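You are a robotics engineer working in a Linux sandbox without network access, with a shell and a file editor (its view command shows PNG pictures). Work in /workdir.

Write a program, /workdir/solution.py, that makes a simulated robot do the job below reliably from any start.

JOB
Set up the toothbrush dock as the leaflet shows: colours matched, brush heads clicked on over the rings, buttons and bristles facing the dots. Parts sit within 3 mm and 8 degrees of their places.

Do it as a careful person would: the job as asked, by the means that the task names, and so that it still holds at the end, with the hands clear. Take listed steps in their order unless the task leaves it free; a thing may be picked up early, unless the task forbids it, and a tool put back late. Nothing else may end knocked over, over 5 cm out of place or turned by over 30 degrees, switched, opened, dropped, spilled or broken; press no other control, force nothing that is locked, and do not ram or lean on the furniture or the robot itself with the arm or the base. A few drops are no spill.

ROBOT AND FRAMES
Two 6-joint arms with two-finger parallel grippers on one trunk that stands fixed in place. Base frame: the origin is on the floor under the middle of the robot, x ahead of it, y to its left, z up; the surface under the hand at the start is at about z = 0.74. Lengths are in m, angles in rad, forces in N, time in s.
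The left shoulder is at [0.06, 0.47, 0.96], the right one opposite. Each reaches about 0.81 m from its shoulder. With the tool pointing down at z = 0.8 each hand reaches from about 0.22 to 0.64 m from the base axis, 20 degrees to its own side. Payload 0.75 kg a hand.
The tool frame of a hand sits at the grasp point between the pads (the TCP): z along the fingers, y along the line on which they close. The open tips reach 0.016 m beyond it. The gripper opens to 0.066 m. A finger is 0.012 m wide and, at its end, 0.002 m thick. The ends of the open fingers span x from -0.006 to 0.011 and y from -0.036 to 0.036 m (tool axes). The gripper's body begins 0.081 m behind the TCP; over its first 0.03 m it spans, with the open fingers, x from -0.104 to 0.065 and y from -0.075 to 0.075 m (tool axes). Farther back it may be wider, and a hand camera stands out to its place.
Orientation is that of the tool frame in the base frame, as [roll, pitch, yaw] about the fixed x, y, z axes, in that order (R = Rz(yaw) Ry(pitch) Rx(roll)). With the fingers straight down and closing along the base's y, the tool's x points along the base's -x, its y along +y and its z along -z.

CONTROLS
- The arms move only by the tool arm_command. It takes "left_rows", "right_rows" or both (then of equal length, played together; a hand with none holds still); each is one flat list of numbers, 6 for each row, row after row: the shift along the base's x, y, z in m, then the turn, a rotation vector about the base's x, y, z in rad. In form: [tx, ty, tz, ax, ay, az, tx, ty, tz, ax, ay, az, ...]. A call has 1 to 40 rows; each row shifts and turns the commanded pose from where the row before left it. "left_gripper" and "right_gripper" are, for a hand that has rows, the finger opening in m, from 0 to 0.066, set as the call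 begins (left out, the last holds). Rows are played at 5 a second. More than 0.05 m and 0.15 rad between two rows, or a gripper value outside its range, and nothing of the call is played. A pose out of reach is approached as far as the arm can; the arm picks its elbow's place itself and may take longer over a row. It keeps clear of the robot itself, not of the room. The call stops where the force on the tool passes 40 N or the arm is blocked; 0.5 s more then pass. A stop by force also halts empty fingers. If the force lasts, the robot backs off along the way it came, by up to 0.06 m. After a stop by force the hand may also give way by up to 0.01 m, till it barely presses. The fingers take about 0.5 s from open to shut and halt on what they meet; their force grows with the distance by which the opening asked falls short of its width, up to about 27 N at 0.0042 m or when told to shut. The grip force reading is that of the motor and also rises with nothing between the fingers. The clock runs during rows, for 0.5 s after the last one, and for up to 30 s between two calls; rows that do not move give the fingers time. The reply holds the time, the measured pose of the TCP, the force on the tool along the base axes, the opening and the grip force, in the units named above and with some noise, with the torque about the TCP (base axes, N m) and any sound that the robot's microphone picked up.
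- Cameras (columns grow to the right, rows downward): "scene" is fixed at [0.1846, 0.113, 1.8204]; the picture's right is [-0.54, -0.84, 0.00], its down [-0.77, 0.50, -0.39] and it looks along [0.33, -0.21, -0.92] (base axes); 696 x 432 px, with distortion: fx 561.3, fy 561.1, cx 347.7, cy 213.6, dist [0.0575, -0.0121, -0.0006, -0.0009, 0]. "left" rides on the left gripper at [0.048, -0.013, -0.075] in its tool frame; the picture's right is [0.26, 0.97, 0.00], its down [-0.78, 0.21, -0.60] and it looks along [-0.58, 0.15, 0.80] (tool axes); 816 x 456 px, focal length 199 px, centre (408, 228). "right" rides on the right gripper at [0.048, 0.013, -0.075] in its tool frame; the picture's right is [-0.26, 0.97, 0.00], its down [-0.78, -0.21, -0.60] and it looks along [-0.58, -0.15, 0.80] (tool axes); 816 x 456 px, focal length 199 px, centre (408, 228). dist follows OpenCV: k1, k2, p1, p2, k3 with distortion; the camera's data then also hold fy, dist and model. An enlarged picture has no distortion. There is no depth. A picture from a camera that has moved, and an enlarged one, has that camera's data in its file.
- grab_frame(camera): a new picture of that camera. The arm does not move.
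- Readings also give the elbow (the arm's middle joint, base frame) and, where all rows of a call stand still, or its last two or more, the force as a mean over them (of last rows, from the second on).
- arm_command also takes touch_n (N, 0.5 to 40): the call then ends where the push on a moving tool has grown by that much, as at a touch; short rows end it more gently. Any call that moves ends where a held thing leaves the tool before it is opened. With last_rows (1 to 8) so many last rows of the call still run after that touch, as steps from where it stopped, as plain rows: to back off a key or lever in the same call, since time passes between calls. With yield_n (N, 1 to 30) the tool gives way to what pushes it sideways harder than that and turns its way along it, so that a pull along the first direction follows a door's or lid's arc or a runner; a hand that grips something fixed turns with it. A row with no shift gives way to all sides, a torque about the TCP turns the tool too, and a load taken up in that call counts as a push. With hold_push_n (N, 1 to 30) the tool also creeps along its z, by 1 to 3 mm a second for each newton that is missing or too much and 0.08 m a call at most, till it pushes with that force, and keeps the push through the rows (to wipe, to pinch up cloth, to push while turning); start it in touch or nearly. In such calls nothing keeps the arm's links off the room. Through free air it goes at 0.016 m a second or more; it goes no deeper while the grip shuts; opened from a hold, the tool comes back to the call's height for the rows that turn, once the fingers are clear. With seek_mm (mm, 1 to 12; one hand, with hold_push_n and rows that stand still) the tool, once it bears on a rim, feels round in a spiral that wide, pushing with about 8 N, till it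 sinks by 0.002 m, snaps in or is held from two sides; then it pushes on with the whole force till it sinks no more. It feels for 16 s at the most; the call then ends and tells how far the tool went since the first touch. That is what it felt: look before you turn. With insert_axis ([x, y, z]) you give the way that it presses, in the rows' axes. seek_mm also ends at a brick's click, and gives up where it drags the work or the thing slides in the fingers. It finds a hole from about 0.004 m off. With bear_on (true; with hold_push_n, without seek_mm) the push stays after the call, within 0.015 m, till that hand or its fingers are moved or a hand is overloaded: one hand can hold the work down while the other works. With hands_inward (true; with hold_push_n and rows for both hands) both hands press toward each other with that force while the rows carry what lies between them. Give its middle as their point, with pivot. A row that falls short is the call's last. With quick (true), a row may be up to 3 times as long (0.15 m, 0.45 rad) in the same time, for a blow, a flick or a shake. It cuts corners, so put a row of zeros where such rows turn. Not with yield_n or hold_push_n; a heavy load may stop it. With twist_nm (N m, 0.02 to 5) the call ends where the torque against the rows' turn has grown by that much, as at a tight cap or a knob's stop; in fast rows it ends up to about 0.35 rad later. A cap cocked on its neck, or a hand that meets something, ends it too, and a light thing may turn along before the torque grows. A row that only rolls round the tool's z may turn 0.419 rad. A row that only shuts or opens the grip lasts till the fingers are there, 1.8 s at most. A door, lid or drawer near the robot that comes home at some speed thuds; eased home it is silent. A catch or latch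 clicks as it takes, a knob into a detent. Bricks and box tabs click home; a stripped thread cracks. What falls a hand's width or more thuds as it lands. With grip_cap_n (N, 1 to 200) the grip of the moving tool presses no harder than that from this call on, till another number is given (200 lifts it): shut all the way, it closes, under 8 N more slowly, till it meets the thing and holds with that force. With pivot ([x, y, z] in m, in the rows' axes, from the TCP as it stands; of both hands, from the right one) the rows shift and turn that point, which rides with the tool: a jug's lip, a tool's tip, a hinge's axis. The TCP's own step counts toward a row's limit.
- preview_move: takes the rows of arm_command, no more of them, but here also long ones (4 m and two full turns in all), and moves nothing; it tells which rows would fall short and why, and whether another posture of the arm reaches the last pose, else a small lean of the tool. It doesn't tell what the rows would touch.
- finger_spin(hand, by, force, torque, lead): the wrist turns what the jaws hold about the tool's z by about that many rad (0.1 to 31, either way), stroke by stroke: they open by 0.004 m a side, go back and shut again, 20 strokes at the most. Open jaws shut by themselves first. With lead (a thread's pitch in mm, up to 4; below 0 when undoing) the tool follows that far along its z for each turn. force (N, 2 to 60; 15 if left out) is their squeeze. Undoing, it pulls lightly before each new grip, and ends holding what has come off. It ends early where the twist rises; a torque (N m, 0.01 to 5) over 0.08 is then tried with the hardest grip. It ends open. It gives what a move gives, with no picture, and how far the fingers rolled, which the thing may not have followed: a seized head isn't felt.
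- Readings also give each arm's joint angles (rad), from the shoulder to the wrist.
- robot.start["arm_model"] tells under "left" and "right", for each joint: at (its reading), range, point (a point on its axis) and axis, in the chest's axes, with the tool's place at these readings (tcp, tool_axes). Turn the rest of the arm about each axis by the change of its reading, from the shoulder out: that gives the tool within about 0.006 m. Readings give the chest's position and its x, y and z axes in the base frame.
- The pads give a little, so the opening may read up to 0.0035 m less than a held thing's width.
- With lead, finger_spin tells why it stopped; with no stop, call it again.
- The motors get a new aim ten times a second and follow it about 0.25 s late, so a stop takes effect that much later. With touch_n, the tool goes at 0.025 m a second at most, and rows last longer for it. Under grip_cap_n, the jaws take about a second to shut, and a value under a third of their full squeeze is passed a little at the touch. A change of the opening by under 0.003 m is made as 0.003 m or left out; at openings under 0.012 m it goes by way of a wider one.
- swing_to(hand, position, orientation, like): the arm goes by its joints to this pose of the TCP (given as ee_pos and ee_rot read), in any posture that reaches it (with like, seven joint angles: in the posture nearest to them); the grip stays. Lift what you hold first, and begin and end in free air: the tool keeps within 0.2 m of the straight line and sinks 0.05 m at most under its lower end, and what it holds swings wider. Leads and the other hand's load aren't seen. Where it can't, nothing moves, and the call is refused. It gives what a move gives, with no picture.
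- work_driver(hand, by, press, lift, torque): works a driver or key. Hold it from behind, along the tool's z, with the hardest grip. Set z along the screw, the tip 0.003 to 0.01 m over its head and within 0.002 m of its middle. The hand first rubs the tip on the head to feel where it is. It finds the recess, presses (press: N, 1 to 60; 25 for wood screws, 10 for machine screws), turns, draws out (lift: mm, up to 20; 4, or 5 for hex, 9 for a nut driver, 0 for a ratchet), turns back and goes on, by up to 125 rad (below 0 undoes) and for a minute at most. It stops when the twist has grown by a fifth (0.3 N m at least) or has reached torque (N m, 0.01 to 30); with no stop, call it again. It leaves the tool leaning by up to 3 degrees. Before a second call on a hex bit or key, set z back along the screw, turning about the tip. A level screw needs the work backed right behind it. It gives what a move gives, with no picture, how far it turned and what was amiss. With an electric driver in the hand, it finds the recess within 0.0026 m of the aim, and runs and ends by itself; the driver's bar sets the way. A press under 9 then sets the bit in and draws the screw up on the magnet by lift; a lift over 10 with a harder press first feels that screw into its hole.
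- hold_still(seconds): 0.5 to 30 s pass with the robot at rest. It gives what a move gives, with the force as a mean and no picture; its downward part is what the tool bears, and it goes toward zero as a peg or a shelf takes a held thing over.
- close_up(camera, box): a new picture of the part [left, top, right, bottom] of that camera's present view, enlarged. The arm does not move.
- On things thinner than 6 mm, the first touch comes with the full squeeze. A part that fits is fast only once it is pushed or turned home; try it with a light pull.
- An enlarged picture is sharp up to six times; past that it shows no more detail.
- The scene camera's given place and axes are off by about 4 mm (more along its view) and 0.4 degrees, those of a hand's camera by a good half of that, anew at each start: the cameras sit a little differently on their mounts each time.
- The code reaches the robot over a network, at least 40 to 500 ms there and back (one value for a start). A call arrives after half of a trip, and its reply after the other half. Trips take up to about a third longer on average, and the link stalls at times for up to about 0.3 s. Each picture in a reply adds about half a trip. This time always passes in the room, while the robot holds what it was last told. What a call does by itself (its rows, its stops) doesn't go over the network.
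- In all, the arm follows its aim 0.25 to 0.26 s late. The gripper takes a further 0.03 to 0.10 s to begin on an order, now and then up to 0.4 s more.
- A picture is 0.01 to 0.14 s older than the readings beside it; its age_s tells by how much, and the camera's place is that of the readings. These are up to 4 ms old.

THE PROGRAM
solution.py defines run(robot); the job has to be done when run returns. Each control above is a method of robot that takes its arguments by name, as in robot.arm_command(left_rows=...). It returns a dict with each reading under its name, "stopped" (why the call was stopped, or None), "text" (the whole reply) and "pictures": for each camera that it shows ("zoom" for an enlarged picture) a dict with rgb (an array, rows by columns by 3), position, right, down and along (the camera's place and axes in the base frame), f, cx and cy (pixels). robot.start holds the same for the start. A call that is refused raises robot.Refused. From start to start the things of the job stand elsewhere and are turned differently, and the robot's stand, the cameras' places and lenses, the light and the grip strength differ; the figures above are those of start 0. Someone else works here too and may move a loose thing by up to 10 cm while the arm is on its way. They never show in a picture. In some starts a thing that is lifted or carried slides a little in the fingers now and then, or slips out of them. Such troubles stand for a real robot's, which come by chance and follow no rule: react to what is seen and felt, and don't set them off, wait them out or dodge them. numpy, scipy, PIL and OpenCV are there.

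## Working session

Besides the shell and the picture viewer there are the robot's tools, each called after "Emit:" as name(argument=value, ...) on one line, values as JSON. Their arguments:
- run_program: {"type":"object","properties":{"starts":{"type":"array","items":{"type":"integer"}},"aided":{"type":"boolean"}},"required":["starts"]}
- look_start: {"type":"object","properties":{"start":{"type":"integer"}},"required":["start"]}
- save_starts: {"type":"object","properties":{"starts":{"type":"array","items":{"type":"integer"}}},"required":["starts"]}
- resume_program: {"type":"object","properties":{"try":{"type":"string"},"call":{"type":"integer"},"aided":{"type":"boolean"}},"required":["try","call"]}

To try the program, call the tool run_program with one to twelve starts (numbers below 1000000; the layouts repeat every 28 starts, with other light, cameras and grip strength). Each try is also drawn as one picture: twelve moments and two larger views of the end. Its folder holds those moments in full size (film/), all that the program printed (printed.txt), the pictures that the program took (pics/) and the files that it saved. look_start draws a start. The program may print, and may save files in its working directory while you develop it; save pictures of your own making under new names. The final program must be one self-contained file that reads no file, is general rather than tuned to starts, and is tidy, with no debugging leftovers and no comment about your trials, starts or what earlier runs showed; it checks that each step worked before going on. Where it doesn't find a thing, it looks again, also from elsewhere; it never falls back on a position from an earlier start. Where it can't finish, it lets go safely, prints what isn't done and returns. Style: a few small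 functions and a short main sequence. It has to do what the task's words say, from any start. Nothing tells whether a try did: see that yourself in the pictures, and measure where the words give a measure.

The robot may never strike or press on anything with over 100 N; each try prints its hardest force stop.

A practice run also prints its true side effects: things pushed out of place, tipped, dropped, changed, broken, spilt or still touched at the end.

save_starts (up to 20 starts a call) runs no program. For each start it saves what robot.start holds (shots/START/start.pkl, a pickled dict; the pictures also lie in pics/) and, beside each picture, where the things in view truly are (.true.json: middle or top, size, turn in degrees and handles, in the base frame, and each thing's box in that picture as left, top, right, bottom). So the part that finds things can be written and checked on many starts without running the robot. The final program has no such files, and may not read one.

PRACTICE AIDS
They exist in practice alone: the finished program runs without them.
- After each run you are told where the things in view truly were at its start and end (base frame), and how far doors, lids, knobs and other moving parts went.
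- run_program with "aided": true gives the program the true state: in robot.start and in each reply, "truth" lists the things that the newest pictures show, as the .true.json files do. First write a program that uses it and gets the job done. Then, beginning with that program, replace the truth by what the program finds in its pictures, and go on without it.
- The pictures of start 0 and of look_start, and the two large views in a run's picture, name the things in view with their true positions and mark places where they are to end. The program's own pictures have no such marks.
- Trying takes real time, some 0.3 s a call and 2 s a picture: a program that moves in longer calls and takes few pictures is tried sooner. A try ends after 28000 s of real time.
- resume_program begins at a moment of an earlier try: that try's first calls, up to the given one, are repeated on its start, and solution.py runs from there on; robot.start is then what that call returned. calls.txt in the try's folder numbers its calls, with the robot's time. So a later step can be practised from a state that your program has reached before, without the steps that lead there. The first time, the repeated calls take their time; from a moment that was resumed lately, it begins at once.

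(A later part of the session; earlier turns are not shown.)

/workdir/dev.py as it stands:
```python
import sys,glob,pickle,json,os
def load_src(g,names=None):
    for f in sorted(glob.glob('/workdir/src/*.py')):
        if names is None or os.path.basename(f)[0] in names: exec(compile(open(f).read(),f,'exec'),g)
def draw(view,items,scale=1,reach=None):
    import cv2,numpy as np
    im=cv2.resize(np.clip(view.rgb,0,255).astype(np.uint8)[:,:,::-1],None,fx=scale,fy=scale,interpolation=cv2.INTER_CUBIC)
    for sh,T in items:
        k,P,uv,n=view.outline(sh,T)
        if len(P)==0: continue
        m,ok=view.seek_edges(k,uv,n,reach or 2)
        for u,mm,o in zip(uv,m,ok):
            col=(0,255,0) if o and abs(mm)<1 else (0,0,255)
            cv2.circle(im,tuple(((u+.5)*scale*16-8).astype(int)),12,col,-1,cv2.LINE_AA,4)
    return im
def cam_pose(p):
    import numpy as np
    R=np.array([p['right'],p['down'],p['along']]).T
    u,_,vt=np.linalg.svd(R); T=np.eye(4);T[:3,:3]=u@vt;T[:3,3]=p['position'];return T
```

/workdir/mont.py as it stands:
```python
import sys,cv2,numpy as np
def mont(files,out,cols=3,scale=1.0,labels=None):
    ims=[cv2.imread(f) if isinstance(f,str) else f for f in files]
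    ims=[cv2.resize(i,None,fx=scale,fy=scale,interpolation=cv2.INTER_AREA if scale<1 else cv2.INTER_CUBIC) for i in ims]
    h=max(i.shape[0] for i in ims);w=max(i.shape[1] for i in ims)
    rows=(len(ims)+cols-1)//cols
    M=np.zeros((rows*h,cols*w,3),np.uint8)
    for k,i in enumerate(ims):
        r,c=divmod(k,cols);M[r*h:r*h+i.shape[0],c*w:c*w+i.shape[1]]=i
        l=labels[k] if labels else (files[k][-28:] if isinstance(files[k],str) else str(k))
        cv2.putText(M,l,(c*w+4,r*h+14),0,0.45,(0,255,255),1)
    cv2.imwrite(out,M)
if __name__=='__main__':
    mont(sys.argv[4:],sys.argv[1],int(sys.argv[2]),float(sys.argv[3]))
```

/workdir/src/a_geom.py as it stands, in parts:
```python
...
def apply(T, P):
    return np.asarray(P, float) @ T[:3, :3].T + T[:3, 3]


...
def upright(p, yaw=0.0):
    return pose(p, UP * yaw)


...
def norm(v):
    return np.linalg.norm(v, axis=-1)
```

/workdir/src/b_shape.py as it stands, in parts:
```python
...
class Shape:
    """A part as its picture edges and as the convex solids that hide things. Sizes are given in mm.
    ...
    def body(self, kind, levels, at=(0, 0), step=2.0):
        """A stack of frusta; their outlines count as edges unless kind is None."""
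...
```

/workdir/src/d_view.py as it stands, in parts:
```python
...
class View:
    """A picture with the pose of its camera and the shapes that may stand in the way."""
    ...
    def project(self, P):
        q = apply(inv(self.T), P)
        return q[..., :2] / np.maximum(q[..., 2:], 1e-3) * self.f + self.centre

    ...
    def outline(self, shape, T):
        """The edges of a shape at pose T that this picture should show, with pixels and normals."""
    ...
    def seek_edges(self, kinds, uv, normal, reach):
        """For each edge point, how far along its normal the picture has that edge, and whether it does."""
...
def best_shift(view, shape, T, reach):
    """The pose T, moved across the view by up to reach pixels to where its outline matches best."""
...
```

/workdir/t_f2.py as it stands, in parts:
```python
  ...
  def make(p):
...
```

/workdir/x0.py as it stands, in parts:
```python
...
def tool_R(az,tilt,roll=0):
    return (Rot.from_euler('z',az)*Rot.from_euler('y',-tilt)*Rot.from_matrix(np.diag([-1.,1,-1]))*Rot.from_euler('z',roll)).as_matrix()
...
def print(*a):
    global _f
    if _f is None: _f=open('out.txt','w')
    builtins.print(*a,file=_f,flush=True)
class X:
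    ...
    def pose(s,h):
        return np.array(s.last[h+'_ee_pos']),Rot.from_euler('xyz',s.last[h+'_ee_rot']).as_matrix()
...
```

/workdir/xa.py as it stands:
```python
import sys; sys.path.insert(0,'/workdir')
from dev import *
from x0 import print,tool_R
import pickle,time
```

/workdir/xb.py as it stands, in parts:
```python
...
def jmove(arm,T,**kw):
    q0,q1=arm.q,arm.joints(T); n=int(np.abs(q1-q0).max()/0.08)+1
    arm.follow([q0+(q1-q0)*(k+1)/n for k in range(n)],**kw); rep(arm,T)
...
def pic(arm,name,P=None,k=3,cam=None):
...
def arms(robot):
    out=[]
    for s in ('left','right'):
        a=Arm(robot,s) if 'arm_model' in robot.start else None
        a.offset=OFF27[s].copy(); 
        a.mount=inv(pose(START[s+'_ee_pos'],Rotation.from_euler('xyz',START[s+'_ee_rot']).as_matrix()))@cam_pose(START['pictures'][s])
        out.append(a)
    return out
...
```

View /workdir/v/a.png

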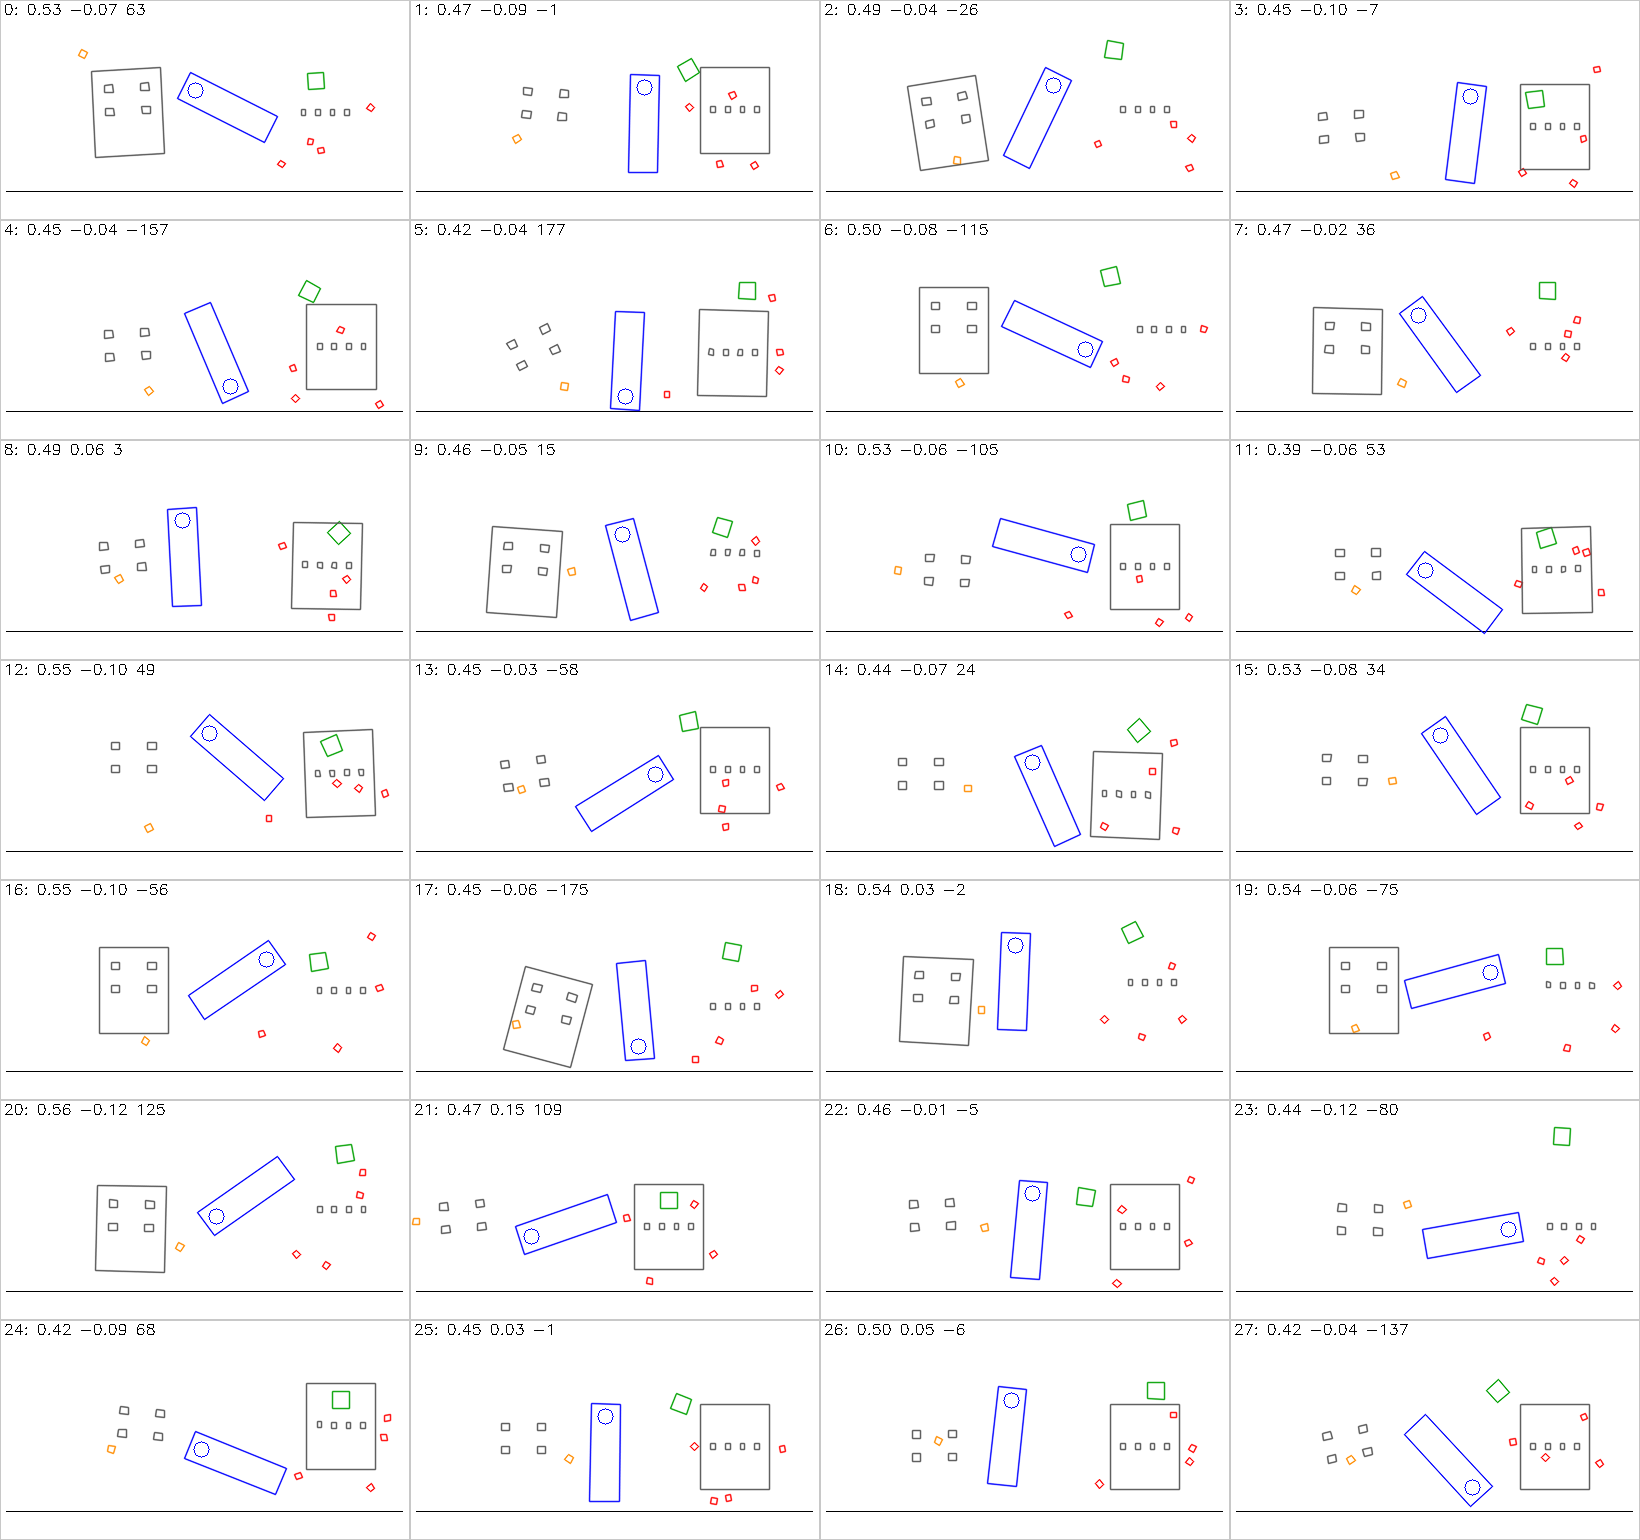

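```bash
cd /workdir
cat > solution.py <<'EOF'
exec(open('/workdir/xa.py').read()); load_src(globals(),'abde'); exec(open('/workdir/xb.py').read())
def look(arm,P,az,tilt,c,roll=0):
    Rm=tool_R(az*DEG,tilt*DEG,roll*DEG); jmove(arm,pose(np.array(P)-Rm@c,Rm))
def run(robot):
    L,R=arms(robot)
    jmove(L,pose((0.30,0.33,1.0),tool_R(-20*DEG,20*DEG)))
    H=np.array([0.429,0.311,0.745]); i=0
    for az,tilt in ((-65,50),(-30,55),(10,55),(10,30)):
        look(L,H+[0,0,.13],az,tilt,(0.0,0,0.05)); pic(L,'h%d'%i,H+[0,0,.13],4); pic(L,'h%d'%(i+1),H+[0,0,.075],2); pic(L,'h%d'%(i+2),H+[0,0,.01],6); i+=3
    look(L,H+[0,0,.149],0,0,(0.048,0,0.03)); pic(L,'h%d'%i,H+[0,0,.13],4)
    look(L,H+[0,0,.149],0,0,(0.0,0,0.1))
    Tm=np.array([0.427,0.254,0.745])
    look(L,Tm+[0,0,.06],0,40,(0.0,0,0.09)); pic(L,'t0',Tm+[0,0,.04],3)
    look(L,Tm+[0,0,.06],10,50,(0.0,0,0.05)); pic(L,'t1',Tm+[0,0,.04],3)
    jmove(L,pose((0.25,0.33,1.05),tool_R(-20*DEG,20*DEG)))
    B=np.array([0.468,-0.387,0.745]); i=0
    for az,tilt in ((0,45),(40,45),(70,35),(-40,45)):
        look(R,B+[0,0,.12],az,tilt,(0.0,0,0.08))
        look(R,B+[0,0,.05],az,tilt,(0.0,0,0.07 if az==70 else 0.05)); pic(R,'b%d'%i,B+[0,0,.04],2.5); pic(R,'b%d'%(i+1),B+[0,0,.065],5);pic(R,'b%d'%(i+2),B+[0,0,.015],5); i+=3
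        look(R,B+[0,0,.12],az,tilt,(0.0,0,0.08))
    G=np.array([0.416,-0.5,0.744]); i=0
    for az,tilt in ((0,0),(0,35)):
        look(R,G,az,tilt,(0.0,0,0.04)); pic(R,'r%d'%i,G,6); i+=1
    look(R,G,0,0,(0.0,0,0.2))
    K=np.array([0.634,-0.192,0.78])
    look(R,K,30,40,(0.0,0,0.2));look(R,K,30,40,(0.0,0,0.1)); pic(R,'k0',K,3)
    D=upright((0.424,-0.041,TABLE),-137*DEG); i=0
    look(R,apply(D,(0,0,.04)),50,20,(0,0,.2))
    for x,az,tilt in ((-.126,50,25),(-.02,50,10),(-.02,20,25),(.11,70,10),(.046,100,0)):
        P=apply(D,(x,0.006,.035)); look(R,P,az,tilt,(0,0,.05)); pic(R,'d%d'%i,P,3); pic(R,'d%d'%(i+1)); i+=2
EOF
```

```text
(no output)
```

Emit:
run_program(starts=[27], aided=true)

```text
start 27: the program ran to its end; ended at 165 s after 76 calls; force stops 0; side effects: none; picture: runs/015_start27/film.png
truly, at the start (base frame, m): toothbrush dock middle [0.424, -0.041, 0.761], turned -137.0 degrees; teal toothbrush handle middle [0.429, 0.311, 0.82], turned -78.0 degrees; teal marker ring middle [0.556, -0.453, 0.749], turned -153.0 degrees; pink toothbrush handle middle [0.52, 0.217, 0.82], turned -78.0 degrees; pink marker ring middle [0.416, -0.5, 0.744], turned 35.0 degrees; blue toothbrush handle middle [0.451, 0.203, 0.82], turned -78.0 degrees; blue marker ring middle [0.48, -0.237, 0.744], turned 98.0 degrees; yellow toothbrush handle middle [0.498, 0.325, 0.82], turned -78.0 degrees; yellow marker ring middle [0.434, -0.336, 0.749], turned 130.0 degrees; rinse beaker middle [0.634, -0.192, 0.781], turned 41.0 degrees; sand timer middle [0.427, 0.254, 0.785], turned 30.0 degrees; brush head middle [0.468, -0.299, 0.785], turned -90.0 degrees; brush head middle [0.468, -0.343, 0.785], turned -90.0 degrees; brush head middle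 [0.468, -0.387, 0.785], turned -90.0 degrees; brush head middle [0.468, -0.431, 0.785], turned -90.0 degrees; brush head tray middle [0.465, -0.365, 0.749], turned -90.0 degrees
truly, at the end (base frame, m): toothbrush dock middle [0.424, -0.041, 0.761], turned -137.0 degrees; teal toothbrush handle middle [0.429, 0.311, 0.82], turned -78.0 degrees; teal marker ring middle [0.556, -0.453, 0.749], turned -153.0 degrees; pink toothbrush handle middle [0.52, 0.217, 0.82], turned -78.0 degrees; pink marker ring middle [0.416, -0.5, 0.744], turned 35.0 degrees; blue toothbrush handle middle [0.451, 0.203, 0.82], turned -78.0 degrees; blue marker ring middle [0.48, -0.237, 0.744], turned 98.0 degrees; yellow toothbrush handle middle [0.498, 0.325, 0.82], turned -78.0 degrees; yellow marker ring middle [0.434, -0.336, 0.749], turned 130.0 degrees; rinse beaker middle [0.634, -0.192, 0.781], turned 41.0 degrees; sand timer middle [0.427, 0.254, 0.785], turned 30.0 degrees; brush head middle [0.468, -0.299, 0.785], turned -90.0 degrees; brush head middle [0.468, -0.343, 0.785], turned -92.0 degrees; brush head middle [0.468, -0.387, 0.785], turned -90.0 degrees; brush head middle [0.468, -0.431, 0.785], turned -90.0 degrees; brush head tray middle [0.465, -0.365, 0.749], turned -90.0 degrees
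```

```bash
cd /workdir && cut -c1-150 runs/015_start27/out.txt | grep -v None; cd runs/015_start27 && python3 ../../mont.py ../../v/a.png 3 0.75 h0.png h3.png h6.png h7.png h8.png h12.png t1.png r0.png r1.png && python3 ../../mont.py ../../v/b.png 3 0.75 b0.png b1.png b2.png b6.png b7.png k0.png d0.png d2.png d6.png
```

```text
(no output)
```

View /workdir/v/a.png

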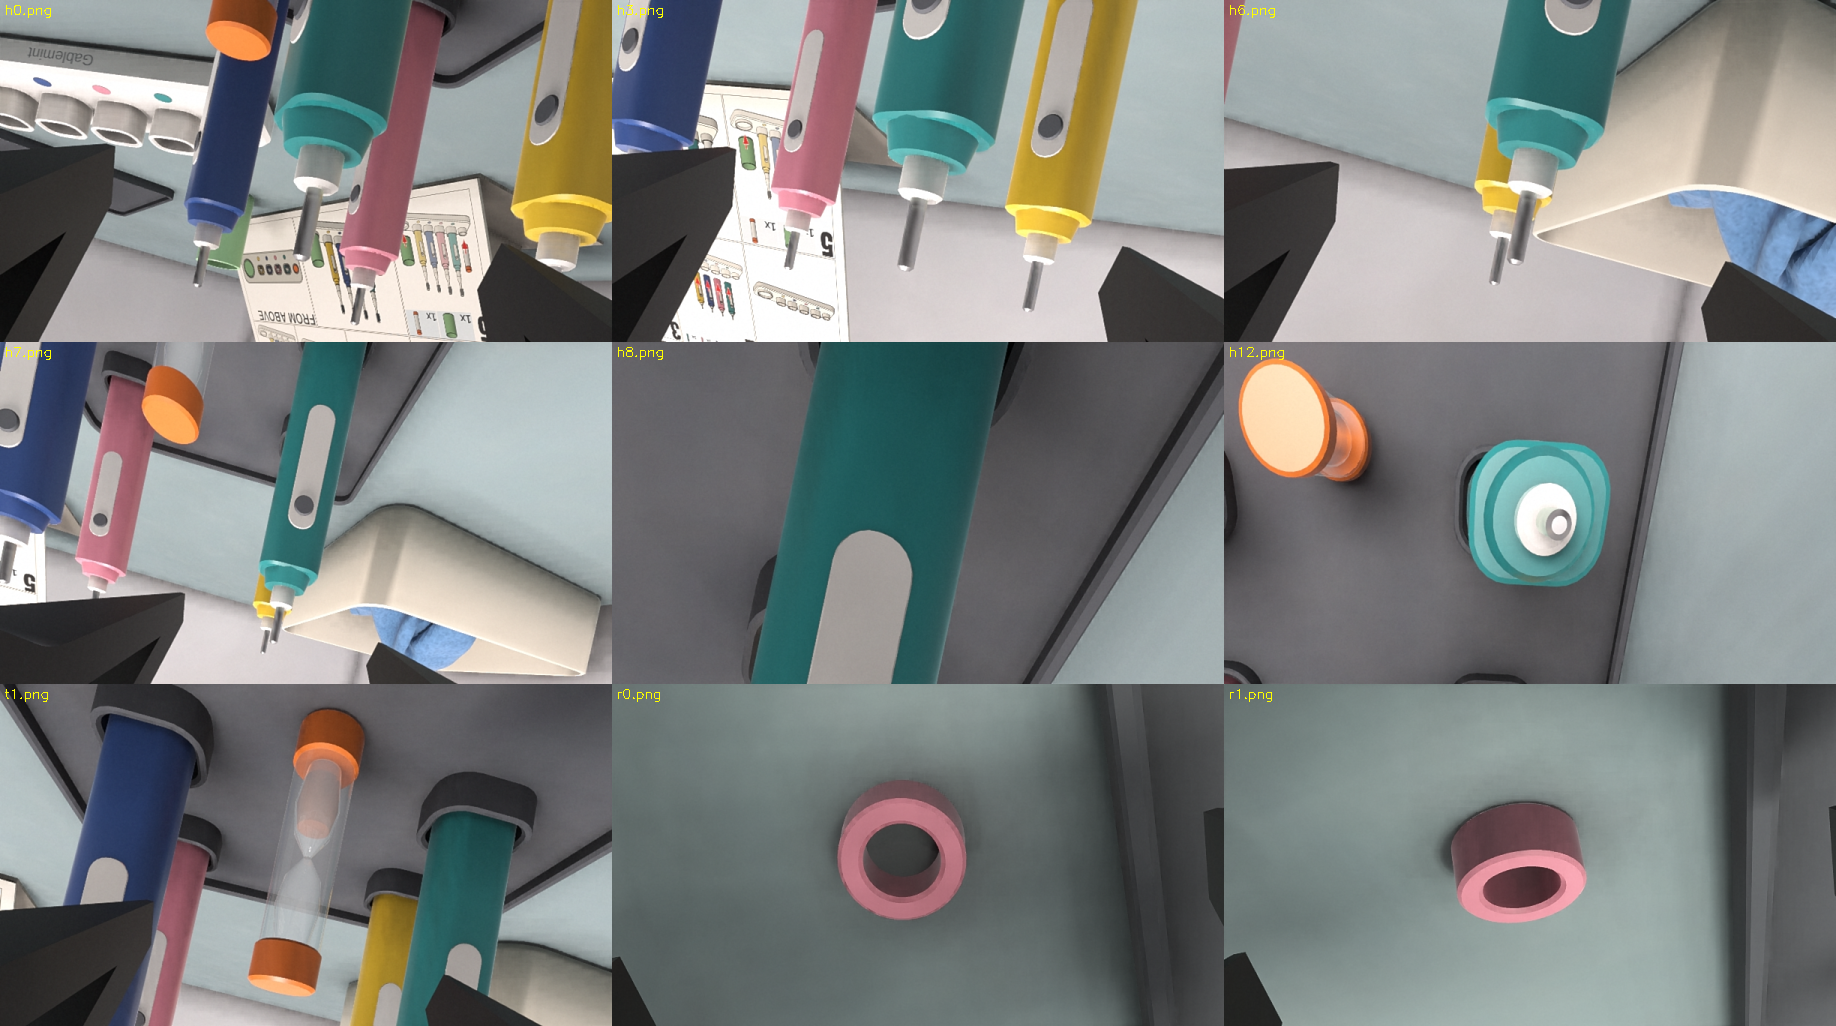

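View /workdir/v/b.png

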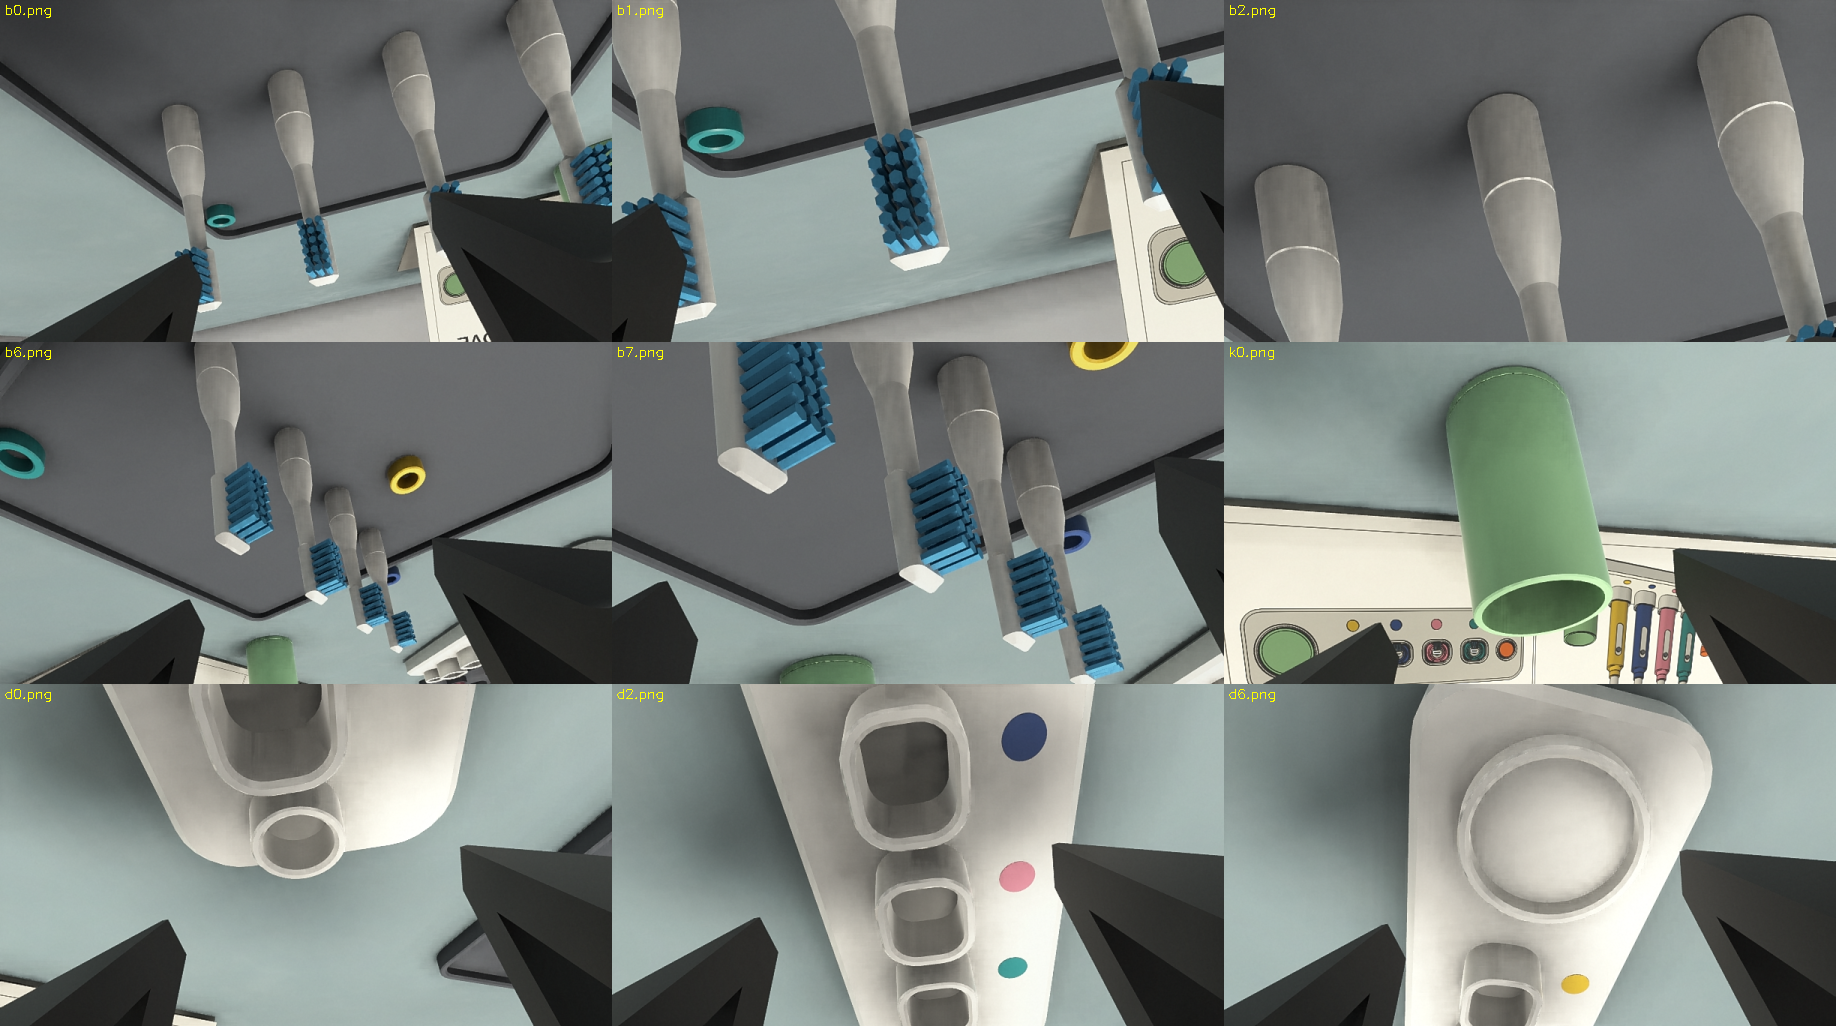

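```bash
cd /workdir && cat > t_parts.py <<'EOF'
from dev import *
from bundle import bundle
load_src(globals(),'abde')
from mont import mont
np.set_printoptions(precision=2,suppress=True,linewidth=170)
TINTS={k:np.array(v) for k,v in dict(teal=(-.5,.27),pink=(.27,-.06),blue=(-.17,.48),yellow=(.12,-.85),green=(-.2,-.18),orange=(.36,-.62),sky=(-.45,.45)).items()}
START=pickle.load(open('/workdir/shots/27/start.pkl','rb'))
MNT={s:inv(pose(START[s+'_ee_pos'],Rotation.from_euler('xyz',START[s+'_ee_rot']).as_matrix()))@cam_pose(START['pictures'][s]) for s in('left','right')}
log={l[0]:l for l in pickle.load(open('runs/015_start27/log.pkl','rb'))}
def view(n): l=log[n]; return View(l[2],l[3]@MNT[l[1]])
FACE=pose((0,0,0),(np.pi/2,0,0))
def handle(p,c='teal'):
    s=Shape()
    B=(13,11,p['r'])
    s.body(c,[(14,*B),(p['z1'],*B)],step=1.5)
    s.body(c,[(p['z1']+p['c1'],p['r1']),(p['z2'],p['r2'])],step=.7)
    s.body('any',[(p['z2'],p['r3']),(p['z3'],p['r3'])],step=.5)
    s.body('any',[(p['z3'],p['r4']),(148.3,p['r4'])],step=.5)
    s.rim('any',(p['z2'],p['r2']),step=1); s.rim('any',(p['z2'],p['r3']),half=1,step=1); s.rim('any',(p['z3'],p['r3']),step=1); s.rim('any',(p['z1'],*B),step=1.5)
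    s.rim('any',(p['zt'],p['rt']),half=-1,step=.3)
    s.rim('light',(p['py'],p['pw'],p['ph'],p['pw']-.01),(0,p['pz']),frame=FACE,step=1.5)
    s.rim('dark',(p['by'],p['br']),(0,p['bz']),frame=FACE,step=1)
    return s
if __name__=='__main__':
  par=dict(r=8,z1=116,c1=1,r1=10.5,z2=124,r2=8.5,r3=4.75,z3=131,r4=1.75,zt=149,rt=1,py=11.3,pw=5,ph=22,pz=78,by=12,br=3.5,bz=92)
  obs=[];ims=[]
  H=upright((0.429,0.311,0.745),-78*DEG)
  for n in 'h0 h1 h3 h4 h6 h7 h9 h10 h12'.split():
    v=view(n); sh=handle(par); T,sc=best_shift(v,sh,H,30); T,share=fit([v],sh,T,(.003,)*3+(.02,)*3,reach=(10,8,6,4,3,2)); obs.append([v,T]); print(n,share,gap(H,T)*1e3)
    ims.append(draw(v,[(sh,T)]))
  mont(ims,'v/a.png',3,.75)
EOF
python3 t_parts.py
```

```text
h0 0.49174917491749176 [  1.    -0.09   1.91 -22.36  -0.26  21.23]
h1 0.5982905982905983 [ 2.44 -0.48  1.24 -9.87 -2.05 -9.42]
h3 0.5233333333333333 [  5.43  -1.61   3.13 -16.47 -24.1   10.15]
h4 0.6631130063965884 [  6.69  -1.92   2.74 -13.87 -21.37 -19.88]
h6 0.5551724137931034 [  1.28  -0.29   2.38  -3.22 -20.46   4.49]
h7 0.5884861407249466 [  4.63   1.62   1.31   2.61 -22.24   9.87]
h9 0.4491017964071856 [  2.67   3.14   1.66  13.23 -28.24  11.54]
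h10 0.569620253164557 [  1.74   2.88   1.29   9.96 -20.71   4.09]
h12 0.5298507462686567 [-0.46  2.91  3.27  4.58  2.55 -7.9 ]
```

```bash
cd /workdir && cat > bundle.py <<'EOF'
import numpy as np
def bundle(G,make,par,free,obs,iters=6,spread=(.02,)*3+(.2,)*3,verbose=False,wide=10):
    """obs: list of [views,T]"""
    fit,apply,moved=G['fit'],G['apply'],G['moved']
    for it in range(iters):
        sh=make(par); shs=[make({**par,k:par[k]+1e-3}) for k in free]
        H=np.eye(len(free))*1e-1; g=np.zeros(len(free)); res=[]
        r=max(2.5,wide*0.65**it)
        for o in obs:
            o[1],share=fit(o[0],sh,o[1],spread,reach=(r,r*.7)); T=o[1]
            As,Bs,ms,ws=[],[],[],[]
            for v in o[0]:
                k,P,uv,n=v.outline(sh,T)
                if len(P)<5: continue
                m,ok=v.seek_edges(k,uv,n,r)
                A=np.array([((v.project(apply(moved(T,d),P))-uv)*n).sum(1)/1e-5 for d in np.eye(6)*1e-5]).T
                B=[]
                for s2 in shs:
                    k2,P2,uv2,_=v.outline(s2,T)
                    if len(P2)!=len(P):
                        j=np.linalg.norm(P[:,None]-P2[None],axis=2).argmin(1); uv2=uv2[j]
                    b=((uv2-uv)*n).sum(1)/1e-3; b[np.abs(b)>50]=0; B.append(b)
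                As.append(A);Bs.append(np.array(B).T);ms.append(m);ws.append(ok/(1+(m/(r/3.5))**2)**2)
            A,B,m,w=map(np.concatenate,(As,Bs,ms,ws))
            AA=(A.T*w)@A+np.diag(1/np.array(spread)**2); AB=(A.T*w)@B
            H+=(B.T*w)@B-AB.T@np.linalg.solve(AA,AB); g+=(B.T*w)@m-AB.T@np.linalg.solve(AA,(A.T*w)@m)
            res.append(np.median(np.abs(m[w>0])))
        d=np.linalg.solve(H,g)
        for k,x in zip(free,d): par[k]+=x
        if verbose: print(it,len(res),'med res %.3f'%np.mean(res),'step %.3f'%np.abs(d).max())
    sd=np.sqrt(np.diag(np.linalg.inv(H)))*.4
    print('res %.2f'%np.mean(res),' '.join(f'{k}={par[k]:.2f}({s:.2f})' for k,s in zip(free,sd)))
    return par
EOF
cat > t_p1.py <<'EOF'
from t_parts import *
import t_parts
par=dict(r=8,z1=116,c1=1,r1=10.5,z2=124,r2=8.5,r3=4.75,z3=131,r4=1.75,zt=149,rt=1,py=11.3,pw=5,ph=22,pz=78,by=12,br=3.5,bz=92)
obs=[]
H=upright((0.429,0.311,0.745),-78*DEG)
for g in ('h0 h1','h3 h4','h6 h7','h9 h10','h12'):
    vs=[view(n) for n in g.split()]; sh=handle(par); T,sc=best_shift(vs[0],sh,H,30); T,share=fit(vs,sh,T,(.003,)*3+(.02,)*3,reach=(10,8,6,4,3,2)); obs.append([vs,T])
par=bundle(vars(t_parts),handle,par,[k for k in par if k not in('zt',)],obs,10,verbose=False,wide=14)
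for o in obs: print(gap(H,o[1])*1e3)
mont([draw(v,[(handle(par),T)]) for vs,T in obs for v in vs][2:],'v/a.png',3,.75)
EOF
python3 t_p1.py
```

```text
res 0.27 r=8.07(0.03) z1=116.53(0.05) c1=0.90(1.24) r1=10.14(0.27) z2=123.60(0.04) r2=8.79(0.01) r3=5.05(0.01) z3=130.92(0.04) r4=1.88(0.00) rt=0.99(0.02) py=11.35(0.02) pw=5.64(0.01) ph=25.69(0.04) pz=76.04(0.07) by=12.30(0.03) br=3.64(0.02) bz=92.17(0.06)
[  2.32  -0.31   1.46  -8.92  -1.76 -12.3 ]
[  5.86  -1.59   3.24 -12.83 -19.33  -3.06]
[  3.29   1.24   1.83   1.49 -13.8   -6.32]
[ 0.91  2.52  0.87  4.43 -4.17 10.74]
[-0.28  2.8   0.78  1.33  1.72  2.42]
```

View /workdir/v/a.png

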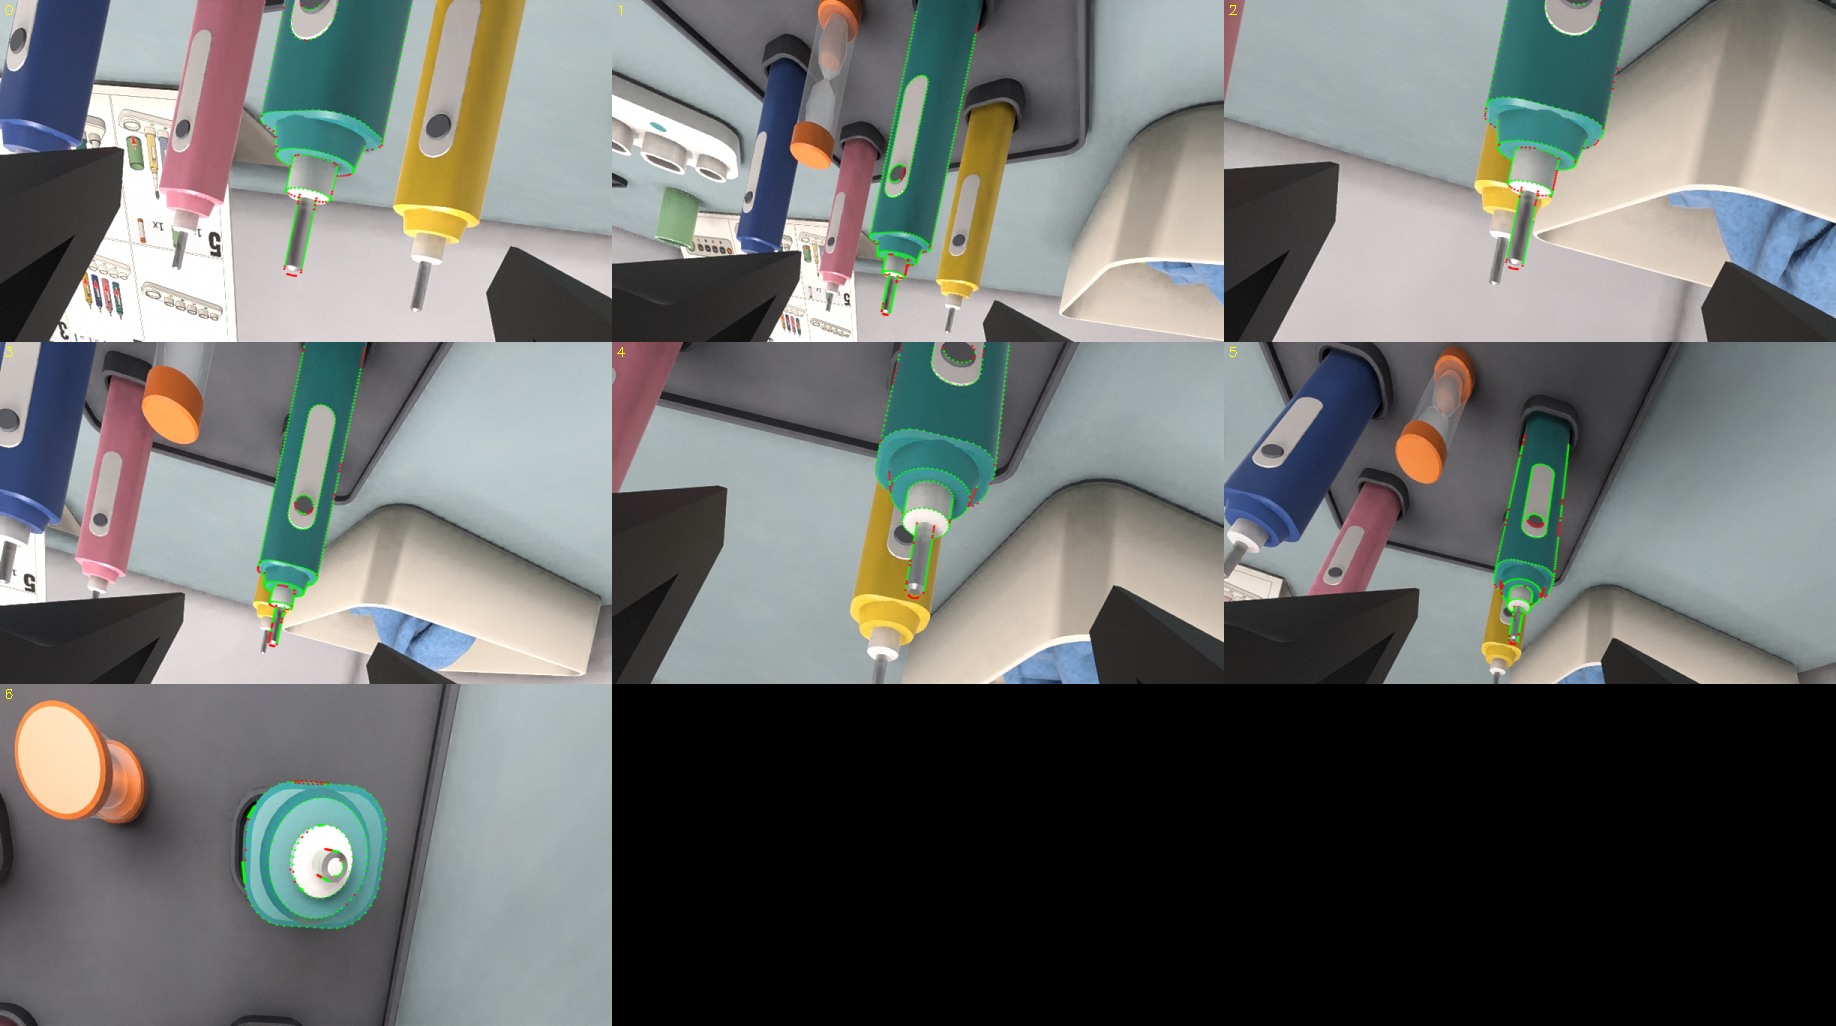

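```bash
cd /workdir && cat > t_p1.py <<'EOF'
from t_parts import *
import t_parts
par=dict(r=8,z1=117.8,c1=1,r1=10.2,z2=124.9,r2=8.8,r3=5.05,z3=132.2,r4=1.9,zt=149,rt=1,py=11.35,pw=5.6,ph=25.7,pz=77.3,by=12.3,br=3.6,bz=93.4)
obs=[]
H=upright((0.429,0.311,0.745),-78*DEG)
for g in ('h0 h1','h3 h4','h6 h7','h9 h10','h12'):
    vs=[view(n) for n in g.split()]; sh=handle(par); T,sc=best_shift(vs[0],sh,H,30); T,share=fit(vs,sh,T,(.003,)*3+(.02,)*3,reach=(10,8,6,4,3,2)); obs.append([vs,T])
par=bundle(vars(t_parts),handle,par,[k for k in par if k not in('zt',)],obs,8,verbose=False,wide=6)
ims=[]
def crop(v,sh,T,P,h=70,k=3):
    im=draw(v,[(sh,T)],k); u=(v.project(apply(T,np.array(P)*MM))*k).astype(int)
    return cv2.getRectSubPix(im,(2*h*k,2*h*k),(float(u[0]),float(u[1])))
ims.append(crop(obs[1][0][0],handle(par),obs[1][1],(0,0,135),80))
def head(p):
    s=Shape()
    s.body('any',[(0,p['r0']),(p['z1'],p['r0'])],step=1)
    s.body('any',[(p['z1'],p['r1']),(p['z2'],p['r2']),(p['z3'],p['r3']),(p['z4'],p['r4'])],step=1)
    s.rim('light',(0,p['r0']),half=1,step=1)
    s.body('any',[(p['z4'],p['a'],p['b'],1.5),(80,p['a'],p['b'],1.5)],(0,p['y']),step=1)
    s.rim('any',(80,p['a'],p['b'],1.5),(0,p['y']),step=.7)
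    s.body('sky',[(p['z5'],p['c'],p['d'],1.5),(p['z6'],p['c'],p['d'],1.5)],(0,p['y2']),step=1)
    return s
par=dict(r0=7,z1=16,r1=6.6,z2=24,r2=6.3,z3=36,r3=3.4,z4=58,r4=3,a=5.5,b=2.2,y=0,z5=59,z6=79,c=4.8,d=4.5,y2=-6.5)
B=upright((0.468,-0.387,0.745),-90*DEG); obs=[]
for g in ('b0 b1 b2','b3 b4 b5','b6 b7 b8','b9 b10 b11'):
    vs=[view(n) for n in g.split()]; sh=head(par); T,sc=best_shift(vs[0],sh,B,20); T,share=fit(vs[:1],sh,T,(.003,)*3+(.02,)*3,reach=(8,6,4,3)); obs.append([vs,T])
par=bundle(vars(t_parts),head,par,[k for k in par if k not in('z1',)],obs,10,wide=10,spread=(.004,)*3+(.02,)*3)
for vs,T in obs: print(gap(B,T)*1e3); ims.append(crop(vs[0],head(par),T,(0,0,45),160,2)[::1,::1])
mont(ims,'v/a.png',3,1)
EOF
python3 t_p1.py
```

```text
res 0.28 r=8.08(0.03) z1=118.69(0.03) c1=0.98(1.24) r1=10.13(0.27) z2=125.76(0.02) r2=8.79(0.01) r3=5.05(0.01) z3=133.08(0.02) r4=1.87(0.00) rt=1.22(0.02) py=11.36(0.02) pw=5.64(0.01) ph=25.71(0.04) pz=78.23(0.06) by=12.32(0.02) br=3.64(0.02) bz=94.34(0.05)
res 0.39 r0=6.94(0.01) r1=7.03(0.01) z2=25.98(0.10) r2=6.33(0.02) z3=36.23(0.07) r3=3.69(0.01) z4=58.00(1.26) r4=3.10(0.04) a=5.20(0.02) b=2.42(0.02) y=-0.13(0.02) z5=59.00(1.26) z6=79.00(1.26) c=4.83(0.02) d=4.26(0.02) y2=-6.66(0.02)
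[   4.19   -3.93    0.1    -6.5    -0.76 -116.95]
[  3.94  -1.61  -0.93   7.19  -7.57 -35.39]
[  1.73  -0.77   0.24  38.47 -22.89  33.94]
[  1.67  -2.83  -0.85 -11.25  -9.84  -4.05]
```

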